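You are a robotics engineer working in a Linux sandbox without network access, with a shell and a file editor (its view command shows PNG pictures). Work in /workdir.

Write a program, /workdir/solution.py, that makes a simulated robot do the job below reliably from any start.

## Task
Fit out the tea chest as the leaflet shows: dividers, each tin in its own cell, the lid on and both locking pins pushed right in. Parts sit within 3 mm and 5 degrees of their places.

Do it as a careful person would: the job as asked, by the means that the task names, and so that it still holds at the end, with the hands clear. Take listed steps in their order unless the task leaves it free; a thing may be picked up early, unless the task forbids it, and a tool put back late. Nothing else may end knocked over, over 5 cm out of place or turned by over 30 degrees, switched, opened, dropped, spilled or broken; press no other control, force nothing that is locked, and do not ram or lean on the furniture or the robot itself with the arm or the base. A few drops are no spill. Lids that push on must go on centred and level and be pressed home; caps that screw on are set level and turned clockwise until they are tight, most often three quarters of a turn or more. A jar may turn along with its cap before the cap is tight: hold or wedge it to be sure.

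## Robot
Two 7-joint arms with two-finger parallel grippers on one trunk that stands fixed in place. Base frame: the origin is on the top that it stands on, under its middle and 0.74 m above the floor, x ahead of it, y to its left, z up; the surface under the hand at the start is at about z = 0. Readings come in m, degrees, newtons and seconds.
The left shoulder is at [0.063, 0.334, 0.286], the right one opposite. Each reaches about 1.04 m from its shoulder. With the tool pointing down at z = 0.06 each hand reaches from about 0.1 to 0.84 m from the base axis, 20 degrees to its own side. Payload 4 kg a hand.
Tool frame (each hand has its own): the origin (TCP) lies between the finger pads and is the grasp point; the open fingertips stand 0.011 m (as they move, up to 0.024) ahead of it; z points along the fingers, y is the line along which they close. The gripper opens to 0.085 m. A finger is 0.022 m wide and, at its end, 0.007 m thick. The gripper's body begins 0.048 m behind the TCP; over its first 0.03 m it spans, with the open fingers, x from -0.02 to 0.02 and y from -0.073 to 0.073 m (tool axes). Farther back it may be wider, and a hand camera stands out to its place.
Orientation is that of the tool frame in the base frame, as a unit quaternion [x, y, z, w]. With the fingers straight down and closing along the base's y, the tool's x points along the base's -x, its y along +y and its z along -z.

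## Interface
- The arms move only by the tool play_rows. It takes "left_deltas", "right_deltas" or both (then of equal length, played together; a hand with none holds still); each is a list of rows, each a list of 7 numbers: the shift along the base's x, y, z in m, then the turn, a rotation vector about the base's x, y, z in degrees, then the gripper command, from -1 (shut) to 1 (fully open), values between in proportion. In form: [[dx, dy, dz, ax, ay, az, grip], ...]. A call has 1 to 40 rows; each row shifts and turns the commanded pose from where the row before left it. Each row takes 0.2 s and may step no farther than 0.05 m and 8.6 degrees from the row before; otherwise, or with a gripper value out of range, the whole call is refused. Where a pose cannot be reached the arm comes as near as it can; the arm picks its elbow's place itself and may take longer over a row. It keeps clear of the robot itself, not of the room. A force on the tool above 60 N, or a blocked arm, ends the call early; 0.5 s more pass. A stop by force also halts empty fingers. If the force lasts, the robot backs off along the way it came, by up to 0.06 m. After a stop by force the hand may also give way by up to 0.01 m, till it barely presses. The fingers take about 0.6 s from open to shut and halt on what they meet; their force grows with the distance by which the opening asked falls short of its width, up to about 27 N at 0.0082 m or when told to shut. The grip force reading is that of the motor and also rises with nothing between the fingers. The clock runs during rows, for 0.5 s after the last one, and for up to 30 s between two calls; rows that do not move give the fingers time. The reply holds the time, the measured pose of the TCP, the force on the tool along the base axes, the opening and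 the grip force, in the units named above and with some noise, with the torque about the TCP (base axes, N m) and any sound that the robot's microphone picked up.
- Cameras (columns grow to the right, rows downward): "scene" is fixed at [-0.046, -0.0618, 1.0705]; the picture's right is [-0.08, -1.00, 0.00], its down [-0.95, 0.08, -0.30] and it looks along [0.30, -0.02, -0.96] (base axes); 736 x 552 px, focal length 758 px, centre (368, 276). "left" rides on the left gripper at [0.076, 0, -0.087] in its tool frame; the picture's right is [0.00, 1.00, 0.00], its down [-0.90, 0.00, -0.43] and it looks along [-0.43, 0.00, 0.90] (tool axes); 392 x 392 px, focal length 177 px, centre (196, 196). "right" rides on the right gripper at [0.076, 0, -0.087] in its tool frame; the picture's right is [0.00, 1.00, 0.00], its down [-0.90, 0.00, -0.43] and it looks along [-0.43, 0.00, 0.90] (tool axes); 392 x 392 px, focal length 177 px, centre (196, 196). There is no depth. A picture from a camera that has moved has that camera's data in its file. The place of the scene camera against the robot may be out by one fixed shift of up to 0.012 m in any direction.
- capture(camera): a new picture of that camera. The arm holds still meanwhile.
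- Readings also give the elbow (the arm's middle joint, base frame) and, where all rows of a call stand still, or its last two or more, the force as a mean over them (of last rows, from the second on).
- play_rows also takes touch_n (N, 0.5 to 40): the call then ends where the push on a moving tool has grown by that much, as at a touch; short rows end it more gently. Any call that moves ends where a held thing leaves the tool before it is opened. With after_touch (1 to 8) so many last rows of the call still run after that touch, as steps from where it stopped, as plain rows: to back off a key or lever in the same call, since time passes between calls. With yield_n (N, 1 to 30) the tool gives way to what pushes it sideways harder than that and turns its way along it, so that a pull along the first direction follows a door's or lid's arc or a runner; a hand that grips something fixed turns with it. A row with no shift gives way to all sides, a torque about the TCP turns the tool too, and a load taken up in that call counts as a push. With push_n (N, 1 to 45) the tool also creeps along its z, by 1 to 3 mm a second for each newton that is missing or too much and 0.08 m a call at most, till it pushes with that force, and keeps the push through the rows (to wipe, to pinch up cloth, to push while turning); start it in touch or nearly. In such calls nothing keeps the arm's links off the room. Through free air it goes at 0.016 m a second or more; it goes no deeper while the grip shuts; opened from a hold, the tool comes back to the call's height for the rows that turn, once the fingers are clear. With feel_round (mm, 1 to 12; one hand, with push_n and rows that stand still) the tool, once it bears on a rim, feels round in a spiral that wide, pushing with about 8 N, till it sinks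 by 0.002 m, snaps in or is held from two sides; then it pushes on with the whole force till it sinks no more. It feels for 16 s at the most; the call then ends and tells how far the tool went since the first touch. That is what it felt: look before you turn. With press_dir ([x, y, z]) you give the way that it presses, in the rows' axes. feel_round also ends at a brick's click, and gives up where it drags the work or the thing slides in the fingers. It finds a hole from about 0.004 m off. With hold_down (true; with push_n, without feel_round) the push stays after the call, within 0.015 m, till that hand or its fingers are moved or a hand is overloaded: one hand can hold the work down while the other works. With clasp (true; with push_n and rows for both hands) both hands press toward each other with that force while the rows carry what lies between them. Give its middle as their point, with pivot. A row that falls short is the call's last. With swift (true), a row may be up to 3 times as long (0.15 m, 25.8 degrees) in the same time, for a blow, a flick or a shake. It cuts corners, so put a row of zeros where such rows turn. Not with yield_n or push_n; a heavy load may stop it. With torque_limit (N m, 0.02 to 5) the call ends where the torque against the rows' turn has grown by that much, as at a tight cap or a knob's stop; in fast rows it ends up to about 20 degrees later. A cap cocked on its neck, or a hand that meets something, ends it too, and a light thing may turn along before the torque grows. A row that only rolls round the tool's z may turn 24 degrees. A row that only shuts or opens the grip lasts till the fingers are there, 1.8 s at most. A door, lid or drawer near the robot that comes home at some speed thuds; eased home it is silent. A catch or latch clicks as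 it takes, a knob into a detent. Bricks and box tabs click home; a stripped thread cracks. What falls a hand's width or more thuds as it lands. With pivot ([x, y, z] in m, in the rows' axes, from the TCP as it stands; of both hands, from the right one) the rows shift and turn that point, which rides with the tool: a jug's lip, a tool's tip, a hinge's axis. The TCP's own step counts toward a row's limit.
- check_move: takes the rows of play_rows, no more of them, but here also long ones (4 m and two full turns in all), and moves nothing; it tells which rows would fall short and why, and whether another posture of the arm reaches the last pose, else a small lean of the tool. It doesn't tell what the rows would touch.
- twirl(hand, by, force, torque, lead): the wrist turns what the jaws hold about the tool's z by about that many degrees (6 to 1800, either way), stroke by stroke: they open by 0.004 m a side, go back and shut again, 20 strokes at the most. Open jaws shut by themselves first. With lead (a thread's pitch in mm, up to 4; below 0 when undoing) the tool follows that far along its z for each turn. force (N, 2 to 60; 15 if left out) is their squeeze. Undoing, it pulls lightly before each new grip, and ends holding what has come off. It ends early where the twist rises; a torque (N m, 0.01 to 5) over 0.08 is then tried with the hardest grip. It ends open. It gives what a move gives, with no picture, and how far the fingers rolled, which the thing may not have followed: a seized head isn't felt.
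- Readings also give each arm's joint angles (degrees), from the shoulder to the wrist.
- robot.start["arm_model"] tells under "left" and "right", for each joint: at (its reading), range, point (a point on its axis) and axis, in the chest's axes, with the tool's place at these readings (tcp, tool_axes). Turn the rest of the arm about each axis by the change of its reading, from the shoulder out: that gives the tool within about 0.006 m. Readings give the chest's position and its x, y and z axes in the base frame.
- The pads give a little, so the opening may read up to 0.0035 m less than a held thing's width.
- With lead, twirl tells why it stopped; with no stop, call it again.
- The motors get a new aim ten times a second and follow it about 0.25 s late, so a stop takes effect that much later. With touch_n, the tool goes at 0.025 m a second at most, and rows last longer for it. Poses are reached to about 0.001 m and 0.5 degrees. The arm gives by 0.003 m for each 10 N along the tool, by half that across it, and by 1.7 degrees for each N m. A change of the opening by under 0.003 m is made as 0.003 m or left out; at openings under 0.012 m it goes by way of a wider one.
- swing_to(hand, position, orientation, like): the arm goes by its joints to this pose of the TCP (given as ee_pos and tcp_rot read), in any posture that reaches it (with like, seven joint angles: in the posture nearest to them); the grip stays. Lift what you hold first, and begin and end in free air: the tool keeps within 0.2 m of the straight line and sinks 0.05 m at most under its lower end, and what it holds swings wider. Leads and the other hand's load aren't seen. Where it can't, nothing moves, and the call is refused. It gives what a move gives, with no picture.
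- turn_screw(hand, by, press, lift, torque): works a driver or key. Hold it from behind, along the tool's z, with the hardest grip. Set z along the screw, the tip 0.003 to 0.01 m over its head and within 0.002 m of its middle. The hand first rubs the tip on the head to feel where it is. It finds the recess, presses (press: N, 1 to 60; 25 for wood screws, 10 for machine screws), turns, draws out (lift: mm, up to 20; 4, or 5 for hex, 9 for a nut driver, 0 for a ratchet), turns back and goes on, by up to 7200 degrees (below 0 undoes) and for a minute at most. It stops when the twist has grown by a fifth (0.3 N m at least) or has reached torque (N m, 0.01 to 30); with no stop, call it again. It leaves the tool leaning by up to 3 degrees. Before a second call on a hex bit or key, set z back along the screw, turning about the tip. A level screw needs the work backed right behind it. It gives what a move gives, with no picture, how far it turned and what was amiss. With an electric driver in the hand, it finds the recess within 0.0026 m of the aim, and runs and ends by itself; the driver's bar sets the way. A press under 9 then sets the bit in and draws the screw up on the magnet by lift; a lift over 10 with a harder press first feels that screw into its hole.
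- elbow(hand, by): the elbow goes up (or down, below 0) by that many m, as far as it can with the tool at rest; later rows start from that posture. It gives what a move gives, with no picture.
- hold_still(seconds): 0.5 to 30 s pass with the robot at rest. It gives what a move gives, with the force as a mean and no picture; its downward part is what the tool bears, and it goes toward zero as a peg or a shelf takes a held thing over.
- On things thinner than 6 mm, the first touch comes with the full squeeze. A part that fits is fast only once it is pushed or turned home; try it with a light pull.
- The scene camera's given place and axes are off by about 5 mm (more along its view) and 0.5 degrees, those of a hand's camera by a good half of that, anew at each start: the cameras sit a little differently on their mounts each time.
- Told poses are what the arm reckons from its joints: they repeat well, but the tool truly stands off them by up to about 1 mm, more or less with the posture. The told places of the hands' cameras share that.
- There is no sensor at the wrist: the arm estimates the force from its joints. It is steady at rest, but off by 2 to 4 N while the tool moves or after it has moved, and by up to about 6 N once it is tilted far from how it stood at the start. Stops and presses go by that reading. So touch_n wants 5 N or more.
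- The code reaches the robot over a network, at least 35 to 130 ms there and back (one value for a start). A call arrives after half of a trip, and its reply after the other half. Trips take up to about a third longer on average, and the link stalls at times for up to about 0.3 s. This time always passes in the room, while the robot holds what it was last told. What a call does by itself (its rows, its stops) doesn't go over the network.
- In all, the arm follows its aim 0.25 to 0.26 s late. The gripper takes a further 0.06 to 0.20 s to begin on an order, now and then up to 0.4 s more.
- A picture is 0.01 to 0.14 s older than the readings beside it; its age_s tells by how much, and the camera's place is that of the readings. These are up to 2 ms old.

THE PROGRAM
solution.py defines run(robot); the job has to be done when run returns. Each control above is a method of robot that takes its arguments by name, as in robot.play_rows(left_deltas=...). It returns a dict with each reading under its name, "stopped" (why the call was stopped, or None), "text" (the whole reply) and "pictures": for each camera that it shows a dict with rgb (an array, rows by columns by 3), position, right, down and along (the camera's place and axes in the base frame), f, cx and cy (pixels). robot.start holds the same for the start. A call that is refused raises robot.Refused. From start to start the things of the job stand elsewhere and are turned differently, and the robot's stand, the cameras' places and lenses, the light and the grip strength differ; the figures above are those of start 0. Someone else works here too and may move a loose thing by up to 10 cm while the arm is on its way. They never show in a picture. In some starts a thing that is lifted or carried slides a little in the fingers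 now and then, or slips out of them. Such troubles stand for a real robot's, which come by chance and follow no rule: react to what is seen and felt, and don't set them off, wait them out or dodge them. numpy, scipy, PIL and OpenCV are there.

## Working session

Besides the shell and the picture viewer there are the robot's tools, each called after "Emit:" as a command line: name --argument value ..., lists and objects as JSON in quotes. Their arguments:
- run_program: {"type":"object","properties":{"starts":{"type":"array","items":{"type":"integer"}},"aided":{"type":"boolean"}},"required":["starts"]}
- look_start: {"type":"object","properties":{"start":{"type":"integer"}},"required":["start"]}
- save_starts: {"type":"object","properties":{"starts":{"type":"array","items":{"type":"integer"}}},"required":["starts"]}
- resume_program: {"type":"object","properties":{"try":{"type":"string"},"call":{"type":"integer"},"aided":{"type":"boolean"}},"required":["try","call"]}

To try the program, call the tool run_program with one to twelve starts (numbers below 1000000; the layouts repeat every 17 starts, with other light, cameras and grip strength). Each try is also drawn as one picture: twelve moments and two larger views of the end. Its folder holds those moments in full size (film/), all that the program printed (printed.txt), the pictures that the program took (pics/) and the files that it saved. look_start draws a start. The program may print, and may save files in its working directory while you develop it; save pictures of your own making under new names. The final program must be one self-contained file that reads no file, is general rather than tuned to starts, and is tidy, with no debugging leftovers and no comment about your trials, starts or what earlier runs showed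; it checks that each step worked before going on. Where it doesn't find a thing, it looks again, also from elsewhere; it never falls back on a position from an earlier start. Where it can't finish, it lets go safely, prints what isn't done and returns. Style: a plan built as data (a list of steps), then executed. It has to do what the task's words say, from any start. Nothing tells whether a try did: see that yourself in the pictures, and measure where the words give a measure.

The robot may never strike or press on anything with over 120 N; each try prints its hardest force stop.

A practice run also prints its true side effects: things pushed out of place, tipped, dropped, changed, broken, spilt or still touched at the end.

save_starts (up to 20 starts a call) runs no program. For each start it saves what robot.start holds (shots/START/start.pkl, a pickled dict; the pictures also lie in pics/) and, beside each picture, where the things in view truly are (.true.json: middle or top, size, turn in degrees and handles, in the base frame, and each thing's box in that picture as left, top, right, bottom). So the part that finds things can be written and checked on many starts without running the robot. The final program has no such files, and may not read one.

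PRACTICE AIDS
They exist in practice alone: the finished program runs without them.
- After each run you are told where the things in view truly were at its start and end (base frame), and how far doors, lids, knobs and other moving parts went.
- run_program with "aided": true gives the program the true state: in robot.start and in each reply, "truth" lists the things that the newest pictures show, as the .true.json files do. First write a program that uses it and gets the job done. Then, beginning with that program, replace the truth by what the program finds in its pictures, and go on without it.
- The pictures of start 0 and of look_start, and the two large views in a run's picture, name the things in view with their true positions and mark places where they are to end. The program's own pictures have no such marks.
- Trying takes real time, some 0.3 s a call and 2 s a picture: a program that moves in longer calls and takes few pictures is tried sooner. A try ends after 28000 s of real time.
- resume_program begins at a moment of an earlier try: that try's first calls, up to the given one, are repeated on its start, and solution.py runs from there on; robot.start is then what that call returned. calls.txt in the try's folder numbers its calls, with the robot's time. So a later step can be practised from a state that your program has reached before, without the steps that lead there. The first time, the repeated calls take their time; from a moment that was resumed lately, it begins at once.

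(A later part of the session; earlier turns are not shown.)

```bash
cd /workdir && cat src/a_head.py src/b_geom.py src/c_hand.py src/f_arm.py
```

```text
"""Fits out the tea chest: four dividers, nine tins, the lid and two locking pins.

All places come from the hand cameras. One arm works while the other is parked overhead.
Lengths are in metres and angles in degrees unless a name or comment says otherwise.
"""
from collections import namedtuple
from contextlib import suppress
from copy import copy
from functools import lru_cache
from itertools import islice, product
from typing import Callable, NamedTuple

import cv2
import numpy as np
from scipy.linalg import block_diag
from scipy.sparse import csr_matrix
from scipy.sparse.csgraph import dijkstra
from scipy.spatial.transform import Rotation

MM = 0.001
EX, EY, EZ = np.eye(3)
CORNERS = np.array(list(product((-1, 1), repeat=3)))
HANDS = ("left", "right")


class Setback(Exception):
    """An attempt went wrong in a way that a fresh look and another attempt may mend."""


# ---------------------------------------------------------------- geometry

def unit(v):
    v = np.asarray(v, float)
    return v / (np.linalg.norm(v, axis=-1, keepdims=True) + 1e-12)


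def turn(axis, degrees):
    return Rotation.from_rotvec(unit(axis) * np.radians(degrees)).as_matrix()


def aimed(z):
    """A rotation that turns the z axis into this direction."""
    return Rotation.align_vectors([unit(z)], [EZ])[0].as_matrix()


def pose(p=(0, 0, 0), R=np.eye(3)):
    p, R = np.asarray(p, float), np.asarray(R, float)
    T = np.zeros(np.broadcast_shapes(p.shape[:-1], R.shape[:-2]) + (4, 4))
    T[..., :3, :3], T[..., :3, 3], T[..., 3, 3] = R, p, 1
    return T


def inv(T):
    Rt = np.swapaxes(T[..., :3, :3], -1, -2)
    return pose(-(Rt @ T[..., :3, 3:])[..., 0], Rt)


def apply(T, points):
    """Points moved by one pose, or by each pose of a stack."""
    shift = T[..., None, :3, 3] if np.ndim(points) > 1 else T[..., :3, 3]
    return np.asarray(points, float) @ np.swapaxes(T[..., :3, :3], -1, -2) + shift


def twist(x):
    """The pose made of a shift x[:3] and a rotation vector x[3:] in radians."""
    x = np.array(x, float)
    return pose(x[..., :3], Rotation.from_rotvec(x[..., 3:]).as_matrix())


def untwist(T):
    return np.concatenate([T[..., :3, 3], Rotation.from_matrix(T[..., :3, :3]).as_rotvec()], -1)


def apart(A, B):
    """The distance and the angle between two poses."""
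    x = untwist(inv(A) @ B)
    return np.linalg.norm(x[..., :3], axis=-1), np.degrees(np.linalg.norm(x[..., 3:], axis=-1))


def raised(T, height):
    return pose(np.multiply.outer(height, EZ)) @ T


def tilt(T):
    """How far the fingers at a tool pose point away from straight down."""
    return np.degrees(np.arccos(np.clip(-T[..., 2, 2], -1, 1)))


def nearest(poses, T):
    """Of some poses, the one that is turned most like T."""
    return poses[apart(T, poses)[1].argmin()]


def heading(T):
    return np.degrees(np.arctan2(T[1, 0], T[0, 0]))


def levelled(T, z):
    return pose([T[0, 3], T[1, 3], z], turn(EZ, heading(T)))


def downward(yaw):
    """The tool's rotation with the fingers straight down."""
    return turn(EZ, yaw) @ np.diag([-1.0, 1.0, -1.0])


Box = namedtuple("Box", "T half radius", defaults=(0.0,))


def block(lo, hi, scale=MM):
    lo, hi = np.multiply(lo, scale), np.multiply(hi, scale)
    return Box(pose((lo + hi) / 2), np.abs(hi - lo) / 2)


def capsule(a, b, radius):
    axis = np.subtract(b, a)
    return Box(pose(np.add(a, b) / 2, aimed(axis)), EZ * np.linalg.norm(axis) / 2, radius)


def moved(T, boxes):
    return [Box(T @ box.T, box.half, box.radius) for box in boxes]


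def distance(box, points):
    d = np.abs((points - box.T[:3, 3]) @ box.T[:3, :3]) - box.half
    outside = np.maximum(d, 0)
    return np.sqrt(np.einsum("...i,...i", outside, outside)) + np.minimum(d.max(-1), 0) - box.radius


def least_distance(boxes, points):
    least = np.full(len(points), np.inf)
    for box in boxes:
        np.minimum(least, distance(box, points), out=least)
    return least


def clearance(centres, radii, boxes, enough=0.04):
    """For each set of balls in centres[..., n, 3], the least room that the boxes leave it."""
    least = np.full(centres.shape[:-2], enough)
    flat = centres.reshape(-1, *centres.shape[-2:])
    lo, hi = flat.min(0), flat.max(0)
    reach = np.linalg.norm(hi - lo, axis=1) / 2 + radii + enough
    for box in boxes:
        near = distance(box, (lo + hi) / 2) < reach
        if near.any():
            least = np.minimum(least, (distance(box, centres[..., near, :]) - radii[near]).min(-1))
    return least


def hidden(points, eye, boxes, shrink=0.2 * MM):
    """Which points have a box between them and the eye."""
    result = np.zeros(points.shape[:-1], bool)
    for box in boxes:
        start = (points - box.T[:3, 3]) @ box.T[:3, :3]
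        ray = (eye - points) @ box.T[:3, :3] + 1e-12
        half = box.half + box.radius - shrink
        a, b = (-half - start) / ray, (half - start) / ray
        enter, leave = np.minimum(a, b).max(-1), np.maximum(a, b).min(-1)
        result |= (leave > np.maximum(enter, 0)) & (enter < 1)
    return result


def lowest(T, balls):
    """The height of the lowest point of a body made of balls, at one pose or at each of a stack."""
    return (T[..., 2, :3] @ balls[:, :3].T - balls[:, 3]).min(-1) + T[..., 2, 3]


def skin(boxes, step):
    """Balls of no radius over the surfaces of the boxes."""
    balls = []
    for box in boxes:
        half = box.half + box.radius
        grid = np.array(list(product(*[np.linspace(-h, h, 2 + int(2 * h / step)) for h in half])))
        grid = apply(box.T, grid[np.isclose(np.abs(grid), half).any(1)])
        balls.append(np.c_[grid, np.zeros(len(grid))])
    return np.vstack(balls)


# ---------------------------------------------------------------- the robot's body

FULL_GAP = 85 * MM
PALM = [block((-20, -75, -105), (20, 75, -28)), block((40, -45, -175), (103, 45, -80)),
        capsule((0, 0, -0.12), (0, 0, -0.31), 0.046)]
MAST = [capsule((0, 0, 0), (0, 0, 0.06), 0.048), block((-110, -28, 75), (78, 28, 118)),
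        capsule((0, 0, 0.1), (-0.15, -0.02, 0.71), 0.025), capsule((-0.12, -0.06, 0.82), (-0.12, 0.04, 0.82), 0.08)]


def fingertip(gap):
    """How far the fingertips stand ahead of the TCP at this opening."""
    link = 56.5 * MM
    return 11 * MM + 0.913 * (np.sqrt(link ** 2 - (gap / 2 - 5 * MM) ** 2) - np.sqrt(link ** 2 - (37.5 * MM) ** 2))


def finger_boxes(gap):
    """Pads and finger backs in the tool frame."""
    y, z = gap / 2 / MM, fingertip(gap) / MM
    return [box for s in (1, -1) for box in (block((-11, s * y, z - 37.5), (11, s * (y + 7), z)),
                                             block((-7.5, s * (y + 7), z - 40), (7.5, s * (y + 14), z - 6)))]


@lru_cache(maxsize=None)
def linkage_balls(gap_mm):
    """Balls (x, y, z, radius) that fill the hand behind its fingers, in the tool frame."""
    y, z, shut = gap_mm / 2, fingertip(gap_mm * MM) / MM, 1 - gap_mm / 85
    knuckle, joint = np.array([y + 7.5, z - 44]), np.array([y + 26, z - 50])
    crank = np.array([62 + 12 * shut - 17 * shut ** 2, -92 + 24 * shut])
    links = [(knuckle, joint, 4, (-7, 7), 7.5), (joint, crank, 6, (-7, 7), 8),
             (knuckle, (12.7, -83), 7, (-13, 0, 13), 7), ((0, -68), (20, -70), 3, (-5, 5), 17),
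             ((0, -95), (25, -95), 2, (-8, 8), 28), ((0, -158), (30, -158), 3, (40, 62), 19)]
    balls = [(x, s * p[0], p[1], r) for a, b, n, xs, r in links
             for p in np.linspace(a, b, n) for x in xs for s in (1, -1)]
    balls += [(0, 0, back, 43) for back in range(-125, -311, -23)]
    balls += [(79, 0, -102, 31), (50, 0, -118, 14)]
    return np.array(balls) * MM


@lru_cache(maxsize=None)
def _hand_balls(gap_mm):
    return np.vstack([skin(finger_boxes(gap_mm * MM), 5.6 * MM), linkage_balls(gap_mm)])


def hand_balls(gap):
    return _hand_balls(int(round(gap / MM)))


def room_for(poses, balls, boxes, enough=0.04):
    """The clearance of a body made of balls at each of the poses."""
    poses = np.asarray(poses)
    if poses.ndim == 2:
        return float(room_for(poses[None], balls, boxes, enough)[0])
    parts = [clearance(apply(poses[i:i + 64], balls[:, :3]), balls[:, 3], boxes, enough)
             for i in range(0, len(poses), 64)]
    return np.concatenate(parts) if parts else np.zeros(0)


# ---------------------------------------------------------------- moving one arm

SWIVELS = np.array([0.0, 15, -15, 30, -30, 48, -48])
JOINT_WEIGHTS = np.array([1.0, 1.0, 0.7, 0.7, 0.4, 0.4, 0.25])
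PARKED = np.array([0.0, -12, 0, 50, 0, 62, 0])
CLUTTER_TOP, CRUISE = 0.09, 0.106
LINK_RADII = np.array([0.05, 0.05, 0.05, 0.07, 0.048, 0.045, 0.045, 0.062])


class Slipped(Setback):
    """The held part has left the fingers."""


class Arm:
    """One arm: its readings, its plain moves and its routes past the obstacles."""

    def __init__(self, robot, name, readings):
        self.robot, self.name, self.readings = robot, name, readings
        self.chain = Chain(robot.start["arm_model"][name], np.array(robot.start["chest position"]))
        self.side = np.sign(self.chain.shoulder[1])
        self.aim, self.opening = self.T, FULL_GAP
        self.load, self.least_gap = None, 0.0
        shoulder = self.chain.shoulder
        self.column = [capsule(shoulder * (1, 1, 0), shoulder, 0.05), capsule(shoulder - 0.03 * EZ, shoulder, 0.07)]

    def read(self, key):
        return np.array(self.readings[f"{self.name}_{key}"], float)

    @property
    def q(self):
        return self.read("joint angles")

    @property
    def T(self):
        return pose(self.read("ee_pos"), Rotation.from_quat(self.read("tcp_rot")).as_matrix())

    @property
    def gap(self):
        return float(self.read("finger_gap"))

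    @property
    def parked(self):
        return np.r_[(PARKED * self.chain.signs)[:6], self.q[6]]

    def links(self, q):
        points = self.chain.forward(q)[1]
        return self.column + [capsule(points[1], points[3], 0.06), capsule(points[3], points[5], 0.055)]

    def body(self, q, gap=FULL_GAP):
        """The whole arm in a posture, as an obstacle for the other one."""
        return self.links(q) + moved(self.chain.forward(q)[0], PALM + finger_boxes(gap))

    def balls(self):
        """The hand with what it holds, in the tool frame."""
        balls = hand_balls(self.gap)
        return balls if self.load is None else np.vstack([balls, self.load])

    # ---- plain moves

    def call(self, control, **arguments):
        reply = getattr(self.robot, control)(**arguments)
        self.readings.update({key: value for key, value in reply.items() if key.startswith(HANDS)})
        self.aim, stopped = self.T, reply["stopped"]
        if self.load is not None and (self.gap < self.least_gap or "left the tool" in (stopped or "")):
            self.load = None
            raise Slipped("it slipped out of the fingers")
        return stopped

    def rows(self, shift, rotation, step, sway):
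        count = int(max(2, np.ceil(np.linalg.norm(shift) / step), np.ceil(np.linalg.norm(rotation) / 5)))
        k = np.arange(count + 1)[:, None]
        path = k / count * shift
        if sway:
            round_line = np.c_[np.cos(k * np.pi / 4), np.sin(k * np.pi / 4)] @ aimed(shift)[:, :2].T
            path += sway * np.minimum(1, np.minimum(k, count - k) / 3) * round_line
        rest = [*(np.array(rotation) / count), 2 * self.opening / FULL_GAP - 1]
        return [[float(value) for value in (*row, *rest)] for row in np.diff(path, axis=0)]

    def shift(self, shift, rotation=(0, 0, 0), step=0.02, sway=0.0, **guards):
        """A move by so much, straight or swaying round its line. Returns why it was stopped, if it was.

        The tool comes to rest a little off its aim each time, so the aim is reckoned over several moves.
        """
        turned = Rotation.from_rotvec(rotation, degrees=True).as_matrix() @ self.aim[:3, :3]
        expected, rows = pose(self.aim[:3, 3] + shift, turned), self.rows(shift, rotation, step, sway)
        for i in range(0, len(rows), 40):
            stopped = self.call("play_rows", **{f"{self.name}_deltas": rows[i:i + 40]}, **guards)
            if stopped:
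                return stopped
        length, angle = apart(expected, self.T)
        if length < 1.5 * MM and angle < 1:
            self.aim = expected @ twist(0.45 * untwist(inv(expected) @ self.T))
        return None

    def move(self, T, **guards):
        rotation = Rotation.from_matrix(T[:3, :3] @ self.aim[:3, :3].T).as_rotvec(degrees=True)
        return self.shift(T[:3, 3] - self.aim[:3, 3], rotation, **guards)

    def go(self, T, **guards):
        """A straight move through what should be free air, repeated until the tool is there."""
        for _ in range(3):
            if self.move(T, **guards):
                raise Setback(f"the {self.name} hand met something")
            length, angle = apart(self.aim, T)
            if length < 0.45 * MM and angle < 0.25:
                return
        if length > 2 * MM or angle > 1.5:
            raise Setback(f"the {self.name} hand fell short of its aim")

    def rise(self):
        """Lifts the hand straight up until it is over everything on the table."""
        height = CRUISE - lowest(self.T, self.balls())
        if height > 2 * MM:
            self.shift(height * EZ)

    def set_gap(self, gap):
        self.opening = float(np.clip(gap, 0, FULL_GAP))
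        self.shift(np.zeros(3))

    def swing(self, q, splits=2):
        """Goes to a posture by the joints, in halves if the way is long or refused. False if that fails too."""
        T, halfway = self.chain.forward(q)[0], (self.q + q) / 2
        if np.abs(q - self.q)[:6].max() > 65:
            return self.swing(halfway, splits) and self.swing(q, splits)
        try:
            stopped = self.call("swing_to", hand=self.name, position=T[:3, 3].tolist(),
                                orientation=Rotation.from_matrix(T[:3, :3]).as_quat().tolist(), like=q.tolist())
        except self.robot.Refused:
            return splits > 0 and self.swing(halfway, splits - 1) and self.swing(q, splits - 1)
        if stopped:
            raise Setback(f"the {self.name} arm was stopped on its way")
        return np.abs(q - self.q).max() < 30

    # ---- postures and routes

    def link_room(self, q, walls):
        """The clearance of the upper arm and the forearm."""
        points = self.chain.forward(q)[1]
        shoulder, elbow, wrist = (points[..., j, None, :] for j in (1, 3, 5))
        t = np.array([0.25, 0.5, 0.75, 1.0])[:, None]
        fore = elbow + t * (wrist - elbow)
        centres = np.concatenate([shoulder + t * (elbow - shoulder), fore], -2)
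        return np.minimum(clearance(centres, LINK_RADII, walls), clearance(fore, LINK_RADII[4:], self.column))

    def postures(self, tracks, walls):
        """For each track of poses, the best posture at its first pose and how awkward the track is.

        The elbow keeps its swivel along a track. A track that cannot be followed costs infinity.
        """
        tracks = np.asarray(tracks)
        q = self.chain.postures(tracks, SWIVELS)
        span = np.linalg.norm(tracks[..., :3, 3] - self.chain.hand * tracks[..., :3, 2] - self.chain.shoulder, axis=-1)
        slack = self.chain.slack(q).min(1)
        fit = (slack > 4) & (np.abs(q[..., 2]) < 125).all(1) & (np.abs(np.diff(q, axis=1)) < 70).all((1, 3))
        stretch = self.chain.upper + self.chain.fore - span.max(1)[:, None]
        fit &= stretch > 0.012
        room = np.zeros(fit.shape)
        if fit.any():
            room[fit] = self.link_room(np.swapaxes(q, 1, 2)[fit], walls).min(1)
        wrist_slack = 175 - np.abs(q[..., 6]).max(1)
        cost = (np.maximum(0, 16 - slack) / 12 + np.maximum(0, 30 - wrist_slack) / 30 + (0.04 - room) * 30
                + np.tile(np.abs(SWIVELS), 2) / 60 + np.abs(q[:, 0, :, 2]) / 150
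                + np.maximum(0, 15 - q[..., 5].min(1)) / 20 + np.maximum(0, 0.03 - stretch) * 60)
        cost = np.where(fit & (room > 0.012), cost, np.inf)
        best, each = cost.argmin(1), np.arange(len(tracks))
        return q[each, 0, best], cost[each, best]

    def effort(self, q, start=None):
        return np.linalg.norm((q - (self.q if start is None else start)) * JOINT_WEIGHTS, axis=-1) / 100

    def room(self, q, walls, things):
        """The clearance of the whole arm in each of some postures."""
        hand = room_for(self.chain.forward(q)[0], self.balls(), walls + things + self.column, 0.025)
        return np.minimum(hand, self.link_room(q, walls))

    def waypoints(self, ends):
        """Postures by way of which one end may be reached from the other."""
        T = self.chain.forward(ends)[0]
        inward = unit((self.chain.shoulder + (0.35, -0.1 * self.side, 0) - T[:, :3, 3]) * (1, 1, 0))
        postures = []
        for height, pull in ((0.03, 0), (0.07, 0.02), (0.12, 0.06), (0.2, 0.12)):
            high = self.chain.settle(ends, pose(height * EZ + pull * inward) @ T, 8)[0]
            middle = high.mean(0)
            postures += [*high, self.chain.settle(middle, raised(self.chain.forward(middle)[0], height), 8)[0]]
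        for (lean, bend), swing in product(((10, 90), (-15, 115), (-12, 50)), (0, 0.5, 1)):
            ready = np.array([0, lean, 0, bend, 0, 80, 0]) * self.chain.signs
            postures += [np.r_[swing * end[0], ready[1:6], end[6]] for end in ends]
        chance = np.random.default_rng(0)
        between = ends[0] + chance.uniform(size=(40, 1)) * (ends[1] - ends[0])
        postures = np.vstack([postures, between + chance.normal(0, 22, between.shape)])
        return postures[self.chain.slack(postures) > 2]

    def route(self, goal, walls, things):
        """The shortest chain of postures that leads to the goal with room to spare, or None."""
        ends = np.array([self.q, goal])
        vias = self.waypoints(ends)
        stops = np.vstack([ends, vias[self.room(vias, walls, things) > 0.018]])
        needs = np.minimum(0.012, self.room(stops, walls, things) - 2 * MM)
        lengths, clear = self.effort(stops[:, None], stops) + 0.15, set()
        for _ in range(150):
            onward, path = dijkstra(lengths, indices=1, return_predecessors=True)[1], [0]
            if onward[0] < 0:
                break
            while path[-1] != 1:
                path.append(onward[path[-1]])
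            for a, b in sorted(set(zip(path, path[1:])) - clear):
                count = 3 + int(np.abs((stops[b] - stops[a]) * np.maximum(JOINT_WEIGHTS, 0.5)).max() / 2)
                if self.room(np.linspace(stops[a], stops[b], count), walls, things).min() < needs[[a, b]].min():
                    lengths[a, b] = lengths[b, a] = np.inf
                    break
                clear.add((a, b))
            else:
                return stops[path[1:]]
        return None

    def travel(self, goal, walls, things):
        """Swings to a posture. False where there is no route or the robot refuses it."""
        stops = self.route(goal, walls, things)
        return stops is not None and all(self.swing(q) for q in stops)
```

```bash
cd /workdir && cat src/g_parts.py src/h_bench.py
```

```text
# ---------------------------------------------------------------- the parts and the plan

class Grip(NamedTuple):
    T: np.ndarray  # the tool in the part's frame
    width: float
    cost: float
    by_feel: bool  # the fingertips first feel for what the part lies on
    give: float  # how much less than the width the shut fingers may read


def pinches(tip, closing, approach, width, cost=0.0, by_feel=False, give=3.6):
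    """The tool, either way round, with the ends of its pads on both sides of a point. All in mm."""
    place = np.multiply(tip, MM) - approach * fingertip(width * MM)
    return [Grip(pose(place, np.array([np.cross(y, approach), y, approach]).T), width * MM, cost, by_feel, give * MM)
            for y in (closing, -closing)]


def leaning(closing, angle):
    return turn(closing, angle) @ -EZ


def end_grips(x):
    """Grips that leave a divider's middle free: across its edges from either side, and by its faces."""
    across = [pinches((x * end, 2.3 * side, 0), EZ, side * EY, 40, 0, True) for end, side in product((1, -1), (1, -1))]
    faces = [pinches((x * end, 0, z), EY, leaning(EY, angle), 4.6, 0.5) for end in (1, -1)
             for z, angles in ((6, range(-60, 61, 30)), (-6, (120, 150, -150, -120))) for angle in angles]
    return [grip for pair in across + faces for grip in pair]


TIN_GRIPS = [grip for closing, width in ((EX, 47), (EY, 37)) for angle in range(-180, 180, 15)
             for height, cost in ((21.5, 0.5), (17.5, 0), (6, 0), (-6, 0), (-17.5, 0.2))
             if abs(angle) < 35 and height > 10 or abs(angle) > 20 and height < 20
             for grip in pinches((0, 0, height), closing, leaning(closing, angle), width, cost)]
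TIN_GRIPS += [grip for approach in (turn(EZ, angle) @ EX for angle in range(0, 360, 15))
              for grip in pinches(0 * approach, EZ, approach, 63, 0.5)]
DIVIDER_GRIPS = [grip for angle in range(-45, 46, 15) for height, cost in ((4, 0), (9, 0.5))
                 for grip in pinches((0, 0, height), EY, leaning(EY, angle), 4.6, cost)]
LID_GRIPS = [grip for closing in (turn(EZ, yaw) @ EY for yaw in range(0, 180, 30)) for angle in (0, 15, -15)
             for grip in pinches((0, 0, 54), closing, leaning(closing, angle), 26, abs(angle) / 15)]
PIN_GRIPS = [grip._replace(cost=angle / 10 + 3 * (grip.T[0, 0] < 0)) for angle in (0, 10)
             for grip in pinches((13.5, 0, -2.5), EY, leaning(EY, angle), 12, by_feel=True)]


class Kind(NamedTuple):
    """How one kind of part is found and fitted. Directions and poses are in its own frame."""
    shape: Shape
    heights: tuple  # at which its middle is sought
    lookalikes: np.ndarray  # poses that a first fit may have mistaken for the right one
    freedom: np.ndarray = LOOSE
    seated_freedom: np.ndarray = LOOSE
    slack: float = 4  # a smaller tilt than this is taken for none
    face: np.ndarray = 0 * EY  # the normal of a face that should not be seen edge-on
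    way_up: Callable = None  # from a pose and sights; below zero if the part lies the other way up
    rival: Shape = None  # another part of the same colour
    holder: list = []  # the rack or cradle that it comes in
    grips: list = []
    passing_grips: list = []  # from which the other hand can take it over
    openings: tuple = (18 * MM, 9 * MM)  # how much wider than the part the fingers come to it
    blind_strokes: int = 0  # how many are tried before the other camera measures the part in the fingers
    way_out: np.ndarray = EZ
    stroke: float = 0.06  # from outside its place to home
    mouth: tuple = (0.05, 0.036)  # how far short of home it may catch, in stages
    sways: tuple = (0, 0, 0.8 * MM, 1.2 * MM, 1.6 * MM)  # through that stretch, stroke by stroke
    inside: float = 0.013  # this near to home it cannot have caught on the way in
    firm: float = 16  # newtons that press it home
    push_point: tuple = (0, 0, 0)  # for the shut fingertips, in mm


QUARTER_TURNS = pose(R=[LEVEL, turn(EZ, 90)])
THE_CHEST = Kind(CHEST, (0.035,), QUARTER_TURNS, FLAT)
LONG = Kind(LONG_DIVIDER, (0.006, 0.022, 0.04), pose(np.outer(np.arange(-70, 71, 10) * MM, EX)), face=EY,
            way_up=lambda T, sights: notches(LONG_SLOTS, T, sights) + 0.25 * T[2, 2], rival=SHORT_DIVIDER,
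            holder=[block((35 * end, -23, -29), (47 * end, 23, -8)) for end in (1, -1)],
            grips=DIVIDER_GRIPS, passing_grips=end_grips(55), push_point=(0, 0, 20))
SHORT = LONG._replace(shape=SHORT_DIVIDER, rival=LONG_DIVIDER, passing_grips=end_grips(52),
                      way_up=lambda T, sights: notches(SHORT_SLOTS, T, sights) + 0.25 * T[2, 2])
TEA_TIN = Kind(TIN, (0.025, 0.044, 0.062, 0.071), QUARTER_TURNS,
               way_up=lambda T, sights: lettering(T, sights) + 0.1 * T[2, 2], grips=TIN_GRIPS, blind_strokes=1,
               push_point=(0, 0, TIN_HALF[2]))
THE_LID = Kind(LID, (0.04,), QUARTER_TURNS, slack=2, grips=LID_GRIPS, openings=(26 * MM,), stroke=0.04,
               mouth=(0.02, 0.01), inside=0.006, push_point=(0, 0, KNOB_TOP))
LOCKING_PIN = Kind(PIN, (0.006, 0.018), pose([0 * EX, PIN_HEAD * MM * EX], [LEVEL, HALF_TURN]), ON_ITS_SIDE,
                   IN_ITS_HOLE, 14, holder=[block((2, -12, -19), (13, 12, -7))], grips=PIN_GRIPS, openings=(7 * MM,),
                   blind_strokes=3, way_out=EX, stroke=0.018, mouth=(13.5 * MM, 7.5 * MM, 1.5 * MM),
                   sways=(0.8 * MM, 1.2 * MM, 1.6 * MM), inside=3.5 * MM, firm=10, push_point=(PIN_HEAD + 11, 0, -7))

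Step = namedtuple("Step", "name kind colour place")


def in_chest(x, y, z, yaw):
    """A pose in the chest's frame, from mm: x runs from the brass plate to the back, y to the left."""
    return pose(np.multiply((x, y, z), MM), turn(EZ, yaw))


def tin_step(colour, x, y):
    return Step(f"{colour} tin", TEA_TIN, colour, in_chest(x, y, CHEST_FLOOR + TIN_HALF[2], 90))


# In the leaflet's order. The outer tins of a row go in first, which leaves room for the fingers.
PLAN = [
    Step("back long divider", LONG, "maple", in_chest(22.5, 0, CHEST_FLOOR + 20, 90)),
    Step("front long divider", LONG, "maple", in_chest(-22.5, 0, CHEST_FLOOR + 20, 90)),
    Step("left short divider", SHORT, "maple", in_chest(0, 27.5, CHEST_FLOOR + 20, 0)),
    Step("right short divider", SHORT, "maple", in_chest(0, -27.5, CHEST_FLOOR + 20, 0)),
    tin_step("red", 45, 55), tin_step("yellow", 45, -55), tin_step("blue", 45, 0),
    tin_step("green", 0, 55), tin_step("orange", 0, -55), tin_step("black", 0, 0),
    tin_step("purple", -45, 55), tin_step("pink", -45, -55), tin_step("white", -45, 0),
    Step("lid", THE_LID, "walnut", in_chest(0, 0, LID_SEAT, 0)),
    Step("left pin", LOCKING_PIN, "ivory", in_chest(0, LID_HALF[1], LID_SEAT + HOLE_HEIGHT, 90)),
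    Step("right pin", LOCKING_PIN, "ivory", in_chest(0, -LID_HALF[1], LID_SEAT + HOLE_HEIGHT, -90)),
]
# The pins fit loosely, so work on one may shake the other out.
LOOK_AGAIN = ["left pin", "right pin"]


class Part:
    """A thing of the job and where it is believed to be: on the table, in a hand or in the chest."""

    def __init__(self, step):
        self.name, self.kind, self.colour, self.place = step
        self.shape = self.kind.shape
        self.carrier, self.local = None, None

    @property
    def T(self):
        return self.local if self.carrier is None else self.carrier.T @ self.local

    @property
    def middle(self):
        return apply(self.T, self.shape.middle)

    @property
    def boxes(self):
        return [] if self.local is None else moved(self.T, self.shape.solids)

    def believe(self, T, carrier=None):
        self.carrier, self.local = carrier, T if carrier is None else inv(carrier.T) @ T


# ---------------------------------------------------------------- looking at the bench

# What the hands keep out of, in mm from the chest: two walls, the leaflet and the corner with the cruet stand.
FURNITURE = [block((400, -900, -100), (600, 900, 1500)), block((-900, -800, -100), (900, -595, 1500)),
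             Box(pose((0.285, 0.03, 0.133), turn(EY, 36)), np.array([0.012, 0.23, 0.175])),
             block((215, -570, 0), (400, -250, 32)), block((240, -480, 0), (335, -335, 90))]
# Where nothing is sought or put down: round the cruet stand and off the table's edges.
OUT_OF_BOUNDS = [block((192, -570, 0), (400, -250, 30)),
                 block((-1500, -900, -100), (-385, 1500, 0)), block((-1500, 590, -100), (900, 1500, 0))]
WORK_AREA = np.array([(-0.37, -0.57), (0.33, 0.58)])
CLUTTER = block((-2, -2, -1), (2, 2, CLUTTER_TOP), 1)
MAT_TOP = 9 * MM
PLATE = patch(14, [(-78.5, z) for z in (16, 19, 22)], -EY)[:, :3] @ turn(EZ, 90)

BEARINGS = np.array([EZ] + [turn(EZ, azimuth) @ turn(EY, slant) @ EZ for slant in (18, 35, 50, 65)
                            for azimuth in range(0, 360, 30)])
SPOTS = np.array([(0, -0.25), (0.4, -0.2), (-0.4, -0.2), (0, -0.55), (0, 0.05)])
SPOT_COSTS = np.array([0, 0.3, 0.3, 0.3, 0.3])
CAMERA_TURNS = np.array([[[aimed(-bearing) @ turn(EZ, roll) @ aimed([*spot, 1]).T for roll in range(0, 360, 30)]
                          for spot in SPOTS] for bearing in BEARINGS])


def degrees_from(direction):
    return np.degrees(np.arccos(np.clip(BEARINGS @ unit(direction), -1, 1)))


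def unlike(views, point):
    """A cost for each bearing that is close to one of these views."""
    return sum((np.maximum(0, 48 - degrees_from(view.bearing(point))) / 8 for view in views), np.zeros(len(BEARINGS)))


def edge_on(part):
    """A cost for each bearing along which a flat part would show little more than its edge."""
    return 8 * np.maximum(0, 0.45 - np.abs(BEARINGS @ part.T[:3, :3] @ part.kind.face))


def grid(lo, hi, step):
    x, y = np.meshgrid(*(np.arange(a, b, step) for a, b in zip(lo, hi)))
    return np.c_[x.ravel(), y.ravel(), np.zeros(x.size)]


class Bench:
    """The arms, their cameras and what they have seen."""

    def __init__(self, robot):
        self.robot = robot
        readings = {key: value for key, value in robot.start.items() if key.startswith(HANDS)}
        self.arms = [Arm(robot, name, readings) for name in HANDS]
        self.cameras = {arm: Camera(inv(arm.T) @ told_pose(robot.start["pictures"][arm.name])) for arm in self.arms}
        self.chest = Part(Step("chest", THE_CHEST, "walnut", np.eye(4)))
        self.parts = [Part(step) for step in PLAN]
        self.lid = next(part for part in self.parts if part.kind is THE_LID)
        self.furniture = [block((450, -900, 0), (900, 900, 280))]
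        self.backdrop, self.fixtures = [], []
        self.area = np.array([(0.0, -0.6), (0.6, 0.6)])
        self.flat = np.zeros((0, 3))
        self.surveys = 0

    def other(self, arm):
        return self.arms[1 - self.arms.index(arm)]

    def by_distance(self, point):
        return sorted(self.arms, key=lambda arm: abs(arm.chain.shoulder[1] - point[1]))

    def things(self, *left_out):
        return [box for part in [self.chest, *self.parts] if part not in left_out for box in part.boxes]

    def walls(self, arm, parked=False):
        """All that an arm's links must miss; the other arm counts as it stands, or as parked."""
        other = self.other(arm)
        return self.furniture + MAST + other.body(other.parked if parked else other.q, other.gap)

    # ---- getting about

    def travel(self, arm, q):
        held = [part for part in self.parts if part.carrier is arm]
        return arm.travel(q, self.walls(arm), self.things(*held) + [CLUTTER])

    def park(self, arm):
        if np.abs(arm.q - arm.parked).max() < 8:
            return
        arm.rise()
        for _ in range(3):
            if self.travel(arm, arm.parked):
                return
            arm.shift(0.05 * unit(EZ - arm.T[:3, 2]))
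        raise Setback(f"the {arm.name} arm finds no way out")

    def capture(self, arm):
        picture = self.robot.capture(camera=arm.name)["pictures"][arm.name]
        other = self.other(arm)
        blockers = self.backdrop + MAST + other.body(other.q, other.gap) + arm.links(arm.q)
        return View(picture, self.cameras[arm], arm.T, arm.gap, blockers)

    def look(self, arm, point, reach, costs, subject=None, spot_costs=SPOT_COSTS):
        """Pictures a point from about so far, along the cheapest clear bearing. None if the arm cannot."""
        if arm.opening < FULL_GAP:
            arm.rise()
            arm.set_gap(FULL_GAP)
        walls, things = self.walls(arm), self.things(subject)
        eyes = point + np.multiply.outer(reach * np.array([1, 1.3]), BEARINGS)
        marks = point + np.vstack([np.zeros(3), CORNERS[1::2] * 12 * MM])
        marks = np.broadcast_to(marks[:, None, None], (len(marks), *eyes.shape))
        costs = costs + 5 * hidden(marks, eyes, walls + arm.column + things).mean(0) + np.array([[0], [0.8]])
        poses = pose(eyes[:, :, None, None], CAMERA_TURNS) @ inv(self.cameras[arm].mount)
        costs = (costs[..., None, None] + spot_costs[:, None]).repeat(poses.shape[3], -1).ravel()
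        poses = poses.reshape(-1, 4, 4)
        costs = costs + tilt(poses) / 45 + apart(arm.T, poses)[1] / 250
        costs[lowest(poses, arm.balls()[::4]) < CRUISE] = np.inf
        order = np.argsort(costs)[:np.isfinite(costs).sum()]
        for batch in np.array_split(order, 1 + len(order) // 250)[:8]:
            q, awkward = arm.postures(poses[batch, None], walls)
            total = costs[batch] + awkward + arm.effort(q)
            clear = (i for i in np.argsort(total)[:np.isfinite(total).sum()]
                     if room_for(poses[batch[i]], arm.balls(), walls + things + arm.column) > 0.018)
            for i in islice(clear, 4):
                if self.travel(arm, arm.chain.settle(q[i], poses[batch[i]])[0]):
                    return self.capture(arm)
        return None

    def look_with_either(self, arms, point, reach, costs, subject=None):
        for arm in arms:
            self.park(self.other(arm))
            view = self.look(arm, point, reach, costs, subject)
            if view:
                return view
        raise Setback("neither camera can get a view")

    # ---- telling things in pictures

    def sights(self, part, views):
        return [Sight(view, part.colour, self.things(part)) for view in views]

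    def seeds(self, part, sights, area, count):
        """The likeliest places of a part's middle, each with the height of what it would lie on."""
        girth = part.shape.girth
        ground = grid(*area, np.clip(0.6 * girth, 4 * MM, 15 * MM))
        if part is not self.chest:
            tops = [Box(holder.T, np.array([0.1, 0.115, 1])) for holder in (self.chest, self.lid) if holder.boxes]
            ground = np.vstack([ground, ground[least_distance(tops, ground) < 0] + 0.052 * EZ])
        points = np.vstack([ground + height * EZ for height in part.kind.heights])
        free = least_distance(self.things(part) + self.backdrop + MAST, points) > min(0.7 * girth, 0.012)
        points = np.c_[points, np.tile(ground[:, 2], len(part.kind.heights))][free]
        if part.colour == "white":
            scores = votes(sights, [dark_print(sight) for sight in sights], points[:, :3], 0.6 * girth)
        else:
            scores = votes(sights, [sight.likeness for sight in sights], points[:, :3], girth)
        return peaks(points, scores, max(1.7 * girth, 0.02), count)

    def merit(self, part, found, sights):
        """How well a fit is borne out by its edges, its colour and its print."""
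        merit = found.support * np.sqrt(filled(part.shape, found.T, sights))
        if part.kind is TEA_TIN:
            merit *= min(1.0, (0.25 if part.colour == "white" else 0.6) + 2 * abs(lettering(found.T, sights)))
        return merit

    def refine(self, part, poses, sights):
        """The best fit that grows from some poses, or None if it is another part or clashes with one."""
        shape, kind = part.shape, part.kind
        stages = SEARCH[2:] if kind is LOCKING_PIN else SEARCH
        first = fit(shape, poses, sights, stages, kind.freedom)[0]
        poses = first.T @ kind.lookalikes
        found = max(first, fit(shape, poses, sights, SEARCH[2:], kind.freedom)[0], key=weight)
        if kind.rival and weight(fit(kind.rival, poses, sights, SEARCH[2:], kind.freedom)[0]) > weight(found):
            return None
        T = found.T
        if kind.way_up and kind.way_up(T, sights) < 0:
            T = T @ pose(R=turn(EX, 180))
        if least_distance(self.things(part) + MAST, apply(T, shape.core)).min() < -1 * MM:
            return None
        return found._replace(T=settled(shape, T, kind.slack))

    def recognise(self, part, views, area, count, least):
        """Seeks a part in an area of the table. Its pose, or None if nothing has the least merit."""
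        sights = self.sights(part, views)
        starts = [guesses(part.shape, seed, seed[3]) for seed in self.seeds(part, sights, area, count)]
        if part.boxes:
            starts.insert(0, np.vstack([part.T[None], guesses(part.shape, part.middle, 0.0)]))
        best = None
        for poses in starts:
            found = self.refine(part, poses, sights)
            merit = self.merit(part, found, sights) if found else 0
            if merit > least:
                best, least = found.T, merit
            if best is not None and least > SURE:
                break
        return best

    def around(self, part):
        return np.clip(part.middle[:2] + [[-0.15], [0.15]], *self.area)

    def track(self, part, views, stages=POLISH):
        """Fits a part where it is believed to be. Returns the fit and its merit."""
        sights = self.sights(part, views)
        found = fit(part.shape, part.T, sights, stages, part.kind.freedom)[0]
        return found, self.merit(part, found, sights)

    # ---- the chest

    def find_chest(self):
        """Finds the chest from high up, and with it the furniture."""
        for arm in self.arms:
            x, _, z = arm.T[:3, 3]
            arm.shift(max(0, 0.36 - z) * EZ, step=0.04)
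            arm.shift(min(0, 0.4 - x) * EX, step=0.04)
        views = [self.capture(arm) for arm in self.arms]
        for y in (0, 0.15, -0.15, 0.35, -0.35):
            point = np.array([0.27, y, 0.03])
            views = views[-3:] + [self.look_with_either(self.by_distance(point), point, 0.42, degrees_from(EZ) / 10)]
            T = self.recognise(self.chest, views, self.area, 4, 0.2)
            if T is not None:
                break
        else:
            raise Setback("the chest is nowhere to be seen")
        self.chest.believe(levelled(nearest(T @ CHEST.symmetries, np.eye(4)), 0))
        origin = pose(self.chest.T[:3, 3])
        self.furniture, self.area = moved(origin, FURNITURE), WORK_AREA + origin[:2, 3]
        feet = [Box(pose(arm.chain.shoulder * (1, 1, 0)), np.array([0.06, 0.06, 0.004])) for arm in self.arms]
        self.backdrop = self.furniture + moved(origin, OUT_OF_BOUNDS) + feet

    def circle_chest(self, arm, start):
        """Views from all round the chest, which show it in different parts of the picture."""
        views = []
        for i, azimuth in enumerate(range(start, start + 360, 45)):
            bearing = turn(EZ, arm.side * azimuth) @ turn(EY, (18, 40)[i % 2]) @ EZ
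            spot_costs = 2.0 * (np.arange(len(SPOTS)) != (1, 0, 2, 3)[i % 4])
            views.append(self.look(arm, self.chest.middle, 0.21, degrees_from(bearing) / 12, self.chest, spot_costs))
        return [view for view in views if view]

    def calibrate(self, arm):
        """Learns how a camera sits on its hand from views all round the chest, and finds the chest's front."""
        for start in (0, 30, 60):
            self.cameras[arm].correction = np.eye(4)
            views = self.circle_chest(arm, start)
            if len(views) > 3:
                self.follow_chest(views[-2:])
                T, support = calibrate(self.cameras[arm], CHEST, self.chest.T, self.sights(self.chest, views))
                if support > 0.3:
                    break
        else:
            raise Setback("the views of the chest do not agree")
        ways = levelled(T, 0) @ CHEST.symmetries
        brass = [colour_share("brass", apply(T, PLATE), -T[:3, 0], views) for T in ways]
        self.chest.believe(ways[int(brass[1] > brass[0] + 0.4)])

    def follow_chest(self, views):
        """Brings the chest's place up to date, if these views show enough of it."""
        chest, lid = self.chest, self.lid
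        shape, own = (SHUT_CHEST, [chest, lid]) if lid.carrier is chest else (CHEST, [chest])
        sights = [Sight(view, chest.colour, self.things(*own)) for view in views]
        found = fit(shape, chest.T, sights, SEARCH[3:], FLAT)[0]
        if found.seen < 150:
            return
        shifted = fit(shape, scattered(chest.T, 4 * MM), sights, SEARCH[3:], FLAT)[0]
        if weight(shifted) > 1.25 * max(weight(found), 20):
            found = shifted
        if found.support < 0.2:
            turns = [turn(EZ, heading(chest.T) + yaw) for yaw in range(-45, 46, 15)]
            others = self.things(chest, *[part for part in self.parts if part.carrier is chest])
            found = fit(shape, pose(grid(*self.around(chest), 0.025)[:, None], turns),
                        [Sight(view, chest.colour, others) for view in views], SEARCH, FLAT)[0]
        if found.support > 0.2:
            chest.believe(levelled(found.T, 0))

    # ---- the loose parts

    def survey(self, calibrating=False):
        """Looks over the whole table, each time from other places, and seeks every loose part anew."""
        (x0, y0), (x1, y1) = self.area
        bearing = turn(EZ, 130 * self.surveys) @ turn(EY, 25 * bool(self.surveys)) @ EZ
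        self.surveys += 1
        views = []
        for arm in self.arms:
            self.park(self.other(arm))
            if calibrating:
                self.calibrate(arm)
            for along, out in ((0.65, 0.2), (0.65, 0.62), (0.45, 0.75), (0.25, 0.62), (0.25, 0.2)):
                point = np.array([x0 + along * (x1 - x0), (y0 + y1 + arm.side * out * (y1 - y0)) / 2, 0.03])
                views.append(self.look(arm, point, 0.31, degrees_from(bearing) / 15))
        views = [view for view in views if view]
        self.follow_chest(views)
        loose = [part for part in self.parts if part.carrier is None]
        for part in loose:
            part.believe(None)
        for part in sorted(loose, key=lambda part: (part.colour in ("white", "ivory"), -part.shape.girth)):
            part.believe(self.recognise(part, views, self.area, 7, 0.13))
        if calibrating:
            self.fixtures = [box for part in loose if part.boxes for box in moved(part.T, part.kind.holder)]
        self.flat = self.flat_spots(views)

    def flat_spots(self, views):
        """Points with nothing but table, or nothing but mat, for some way round."""
        spots = []
        ring = np.array([turn(EZ, 40 * i) @ EX * 0.048 * (1 - i % 3 / 3) for i in range(27)])
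        for height in (0, MAT_TOP):
            points = grid(*self.area, 0.015) + height * EZ
            total, count = np.zeros((2, len(points), len(ring)))
            for view in views:
                uv, depth = view.project(points[:, None] + ring)
                shown = view.shows(uv, depth, view.depths(self.things()))
                suits = view.likeness("mat") if height else band(view.hsv[..., 1], -1, 0.17, 0.04)
                total, count = total + shown * lookup(suits, uv), count + shown
            spots.append(points[(total >= 0.55 * count).all(1) & ((count > 0).mean(1) > 0.7)])
        return np.vstack(spots)

    def locate(self, part):
        """Looks at a part from near by, until views from different sides agree. Returns those views."""
        views = []
        for _ in range(10):
            if not part.boxes:
                self.survey()
                views = []
                if not part.boxes:
                    raise Setback("it is nowhere to be seen")
            middle = part.middle
            costs = unlike(views, middle) + edge_on(part)
            if part.kind is TEA_TIN and len(views) > 1:
                costs += np.minimum(*(degrees_from(s * part.T[:3, 2]) for s in (1, -1))) / 20
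            reach = 0.15 + 0.7 * np.abs(part.shape.hull[:, :2]).max() + 0.02 * (part.kind is TEA_TIN)
            views = views[-2:] + [self.look_with_either(self.by_distance(middle), middle, reach, costs, part)]
            if len(views) < 2:
                continue
            T = self.recognise(part, views, self.around(part), 4, 0.15)
            if T is None:
                if len(views) > 2:
                    part.believe(None)
                continue
            part.believe(T)
            views = [view for view in views if self.bears_out(view, part)] if self.bears_out(views[-1], part) else []
            sure = part.kind is not TEA_TIN or lettering(T, self.sights(part, views)) > 0.12 or len(views) > 2
            if len(views) > 1 and sure and np.linalg.norm(part.middle - middle) < 0.04:
                self.refresh(part, views)
                return views
        raise Setback("no two views of it agree")

    def bears_out(self, view, part, if_hidden=False):
        found, merit = self.track(part, [view], POLISH[2:])
        if found.seen < 5000 * part.shape.girth and merit < 0.09:
            return if_hidden
        shift = apply(found.T, part.shape.middle) - part.middle
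        return merit > 0.09 and np.linalg.norm(np.cross(shift, view.bearing(part.middle))) < 4 * MM

    def refresh(self, subject, views):
        """Checks that the neighbours of a part still are where they were."""
        for part in self.parts:
            if part is subject or part.carrier or not part.boxes or np.linalg.norm(part.middle - subject.middle) > 0.2:
                continue
            found, merit = self.track(part, views)
            if merit < 0.13 and found.seen > 100:
                T = self.recognise(part, views, self.around(part), 3, 0.17)
                part.believe(part.T if T is None else T)
```

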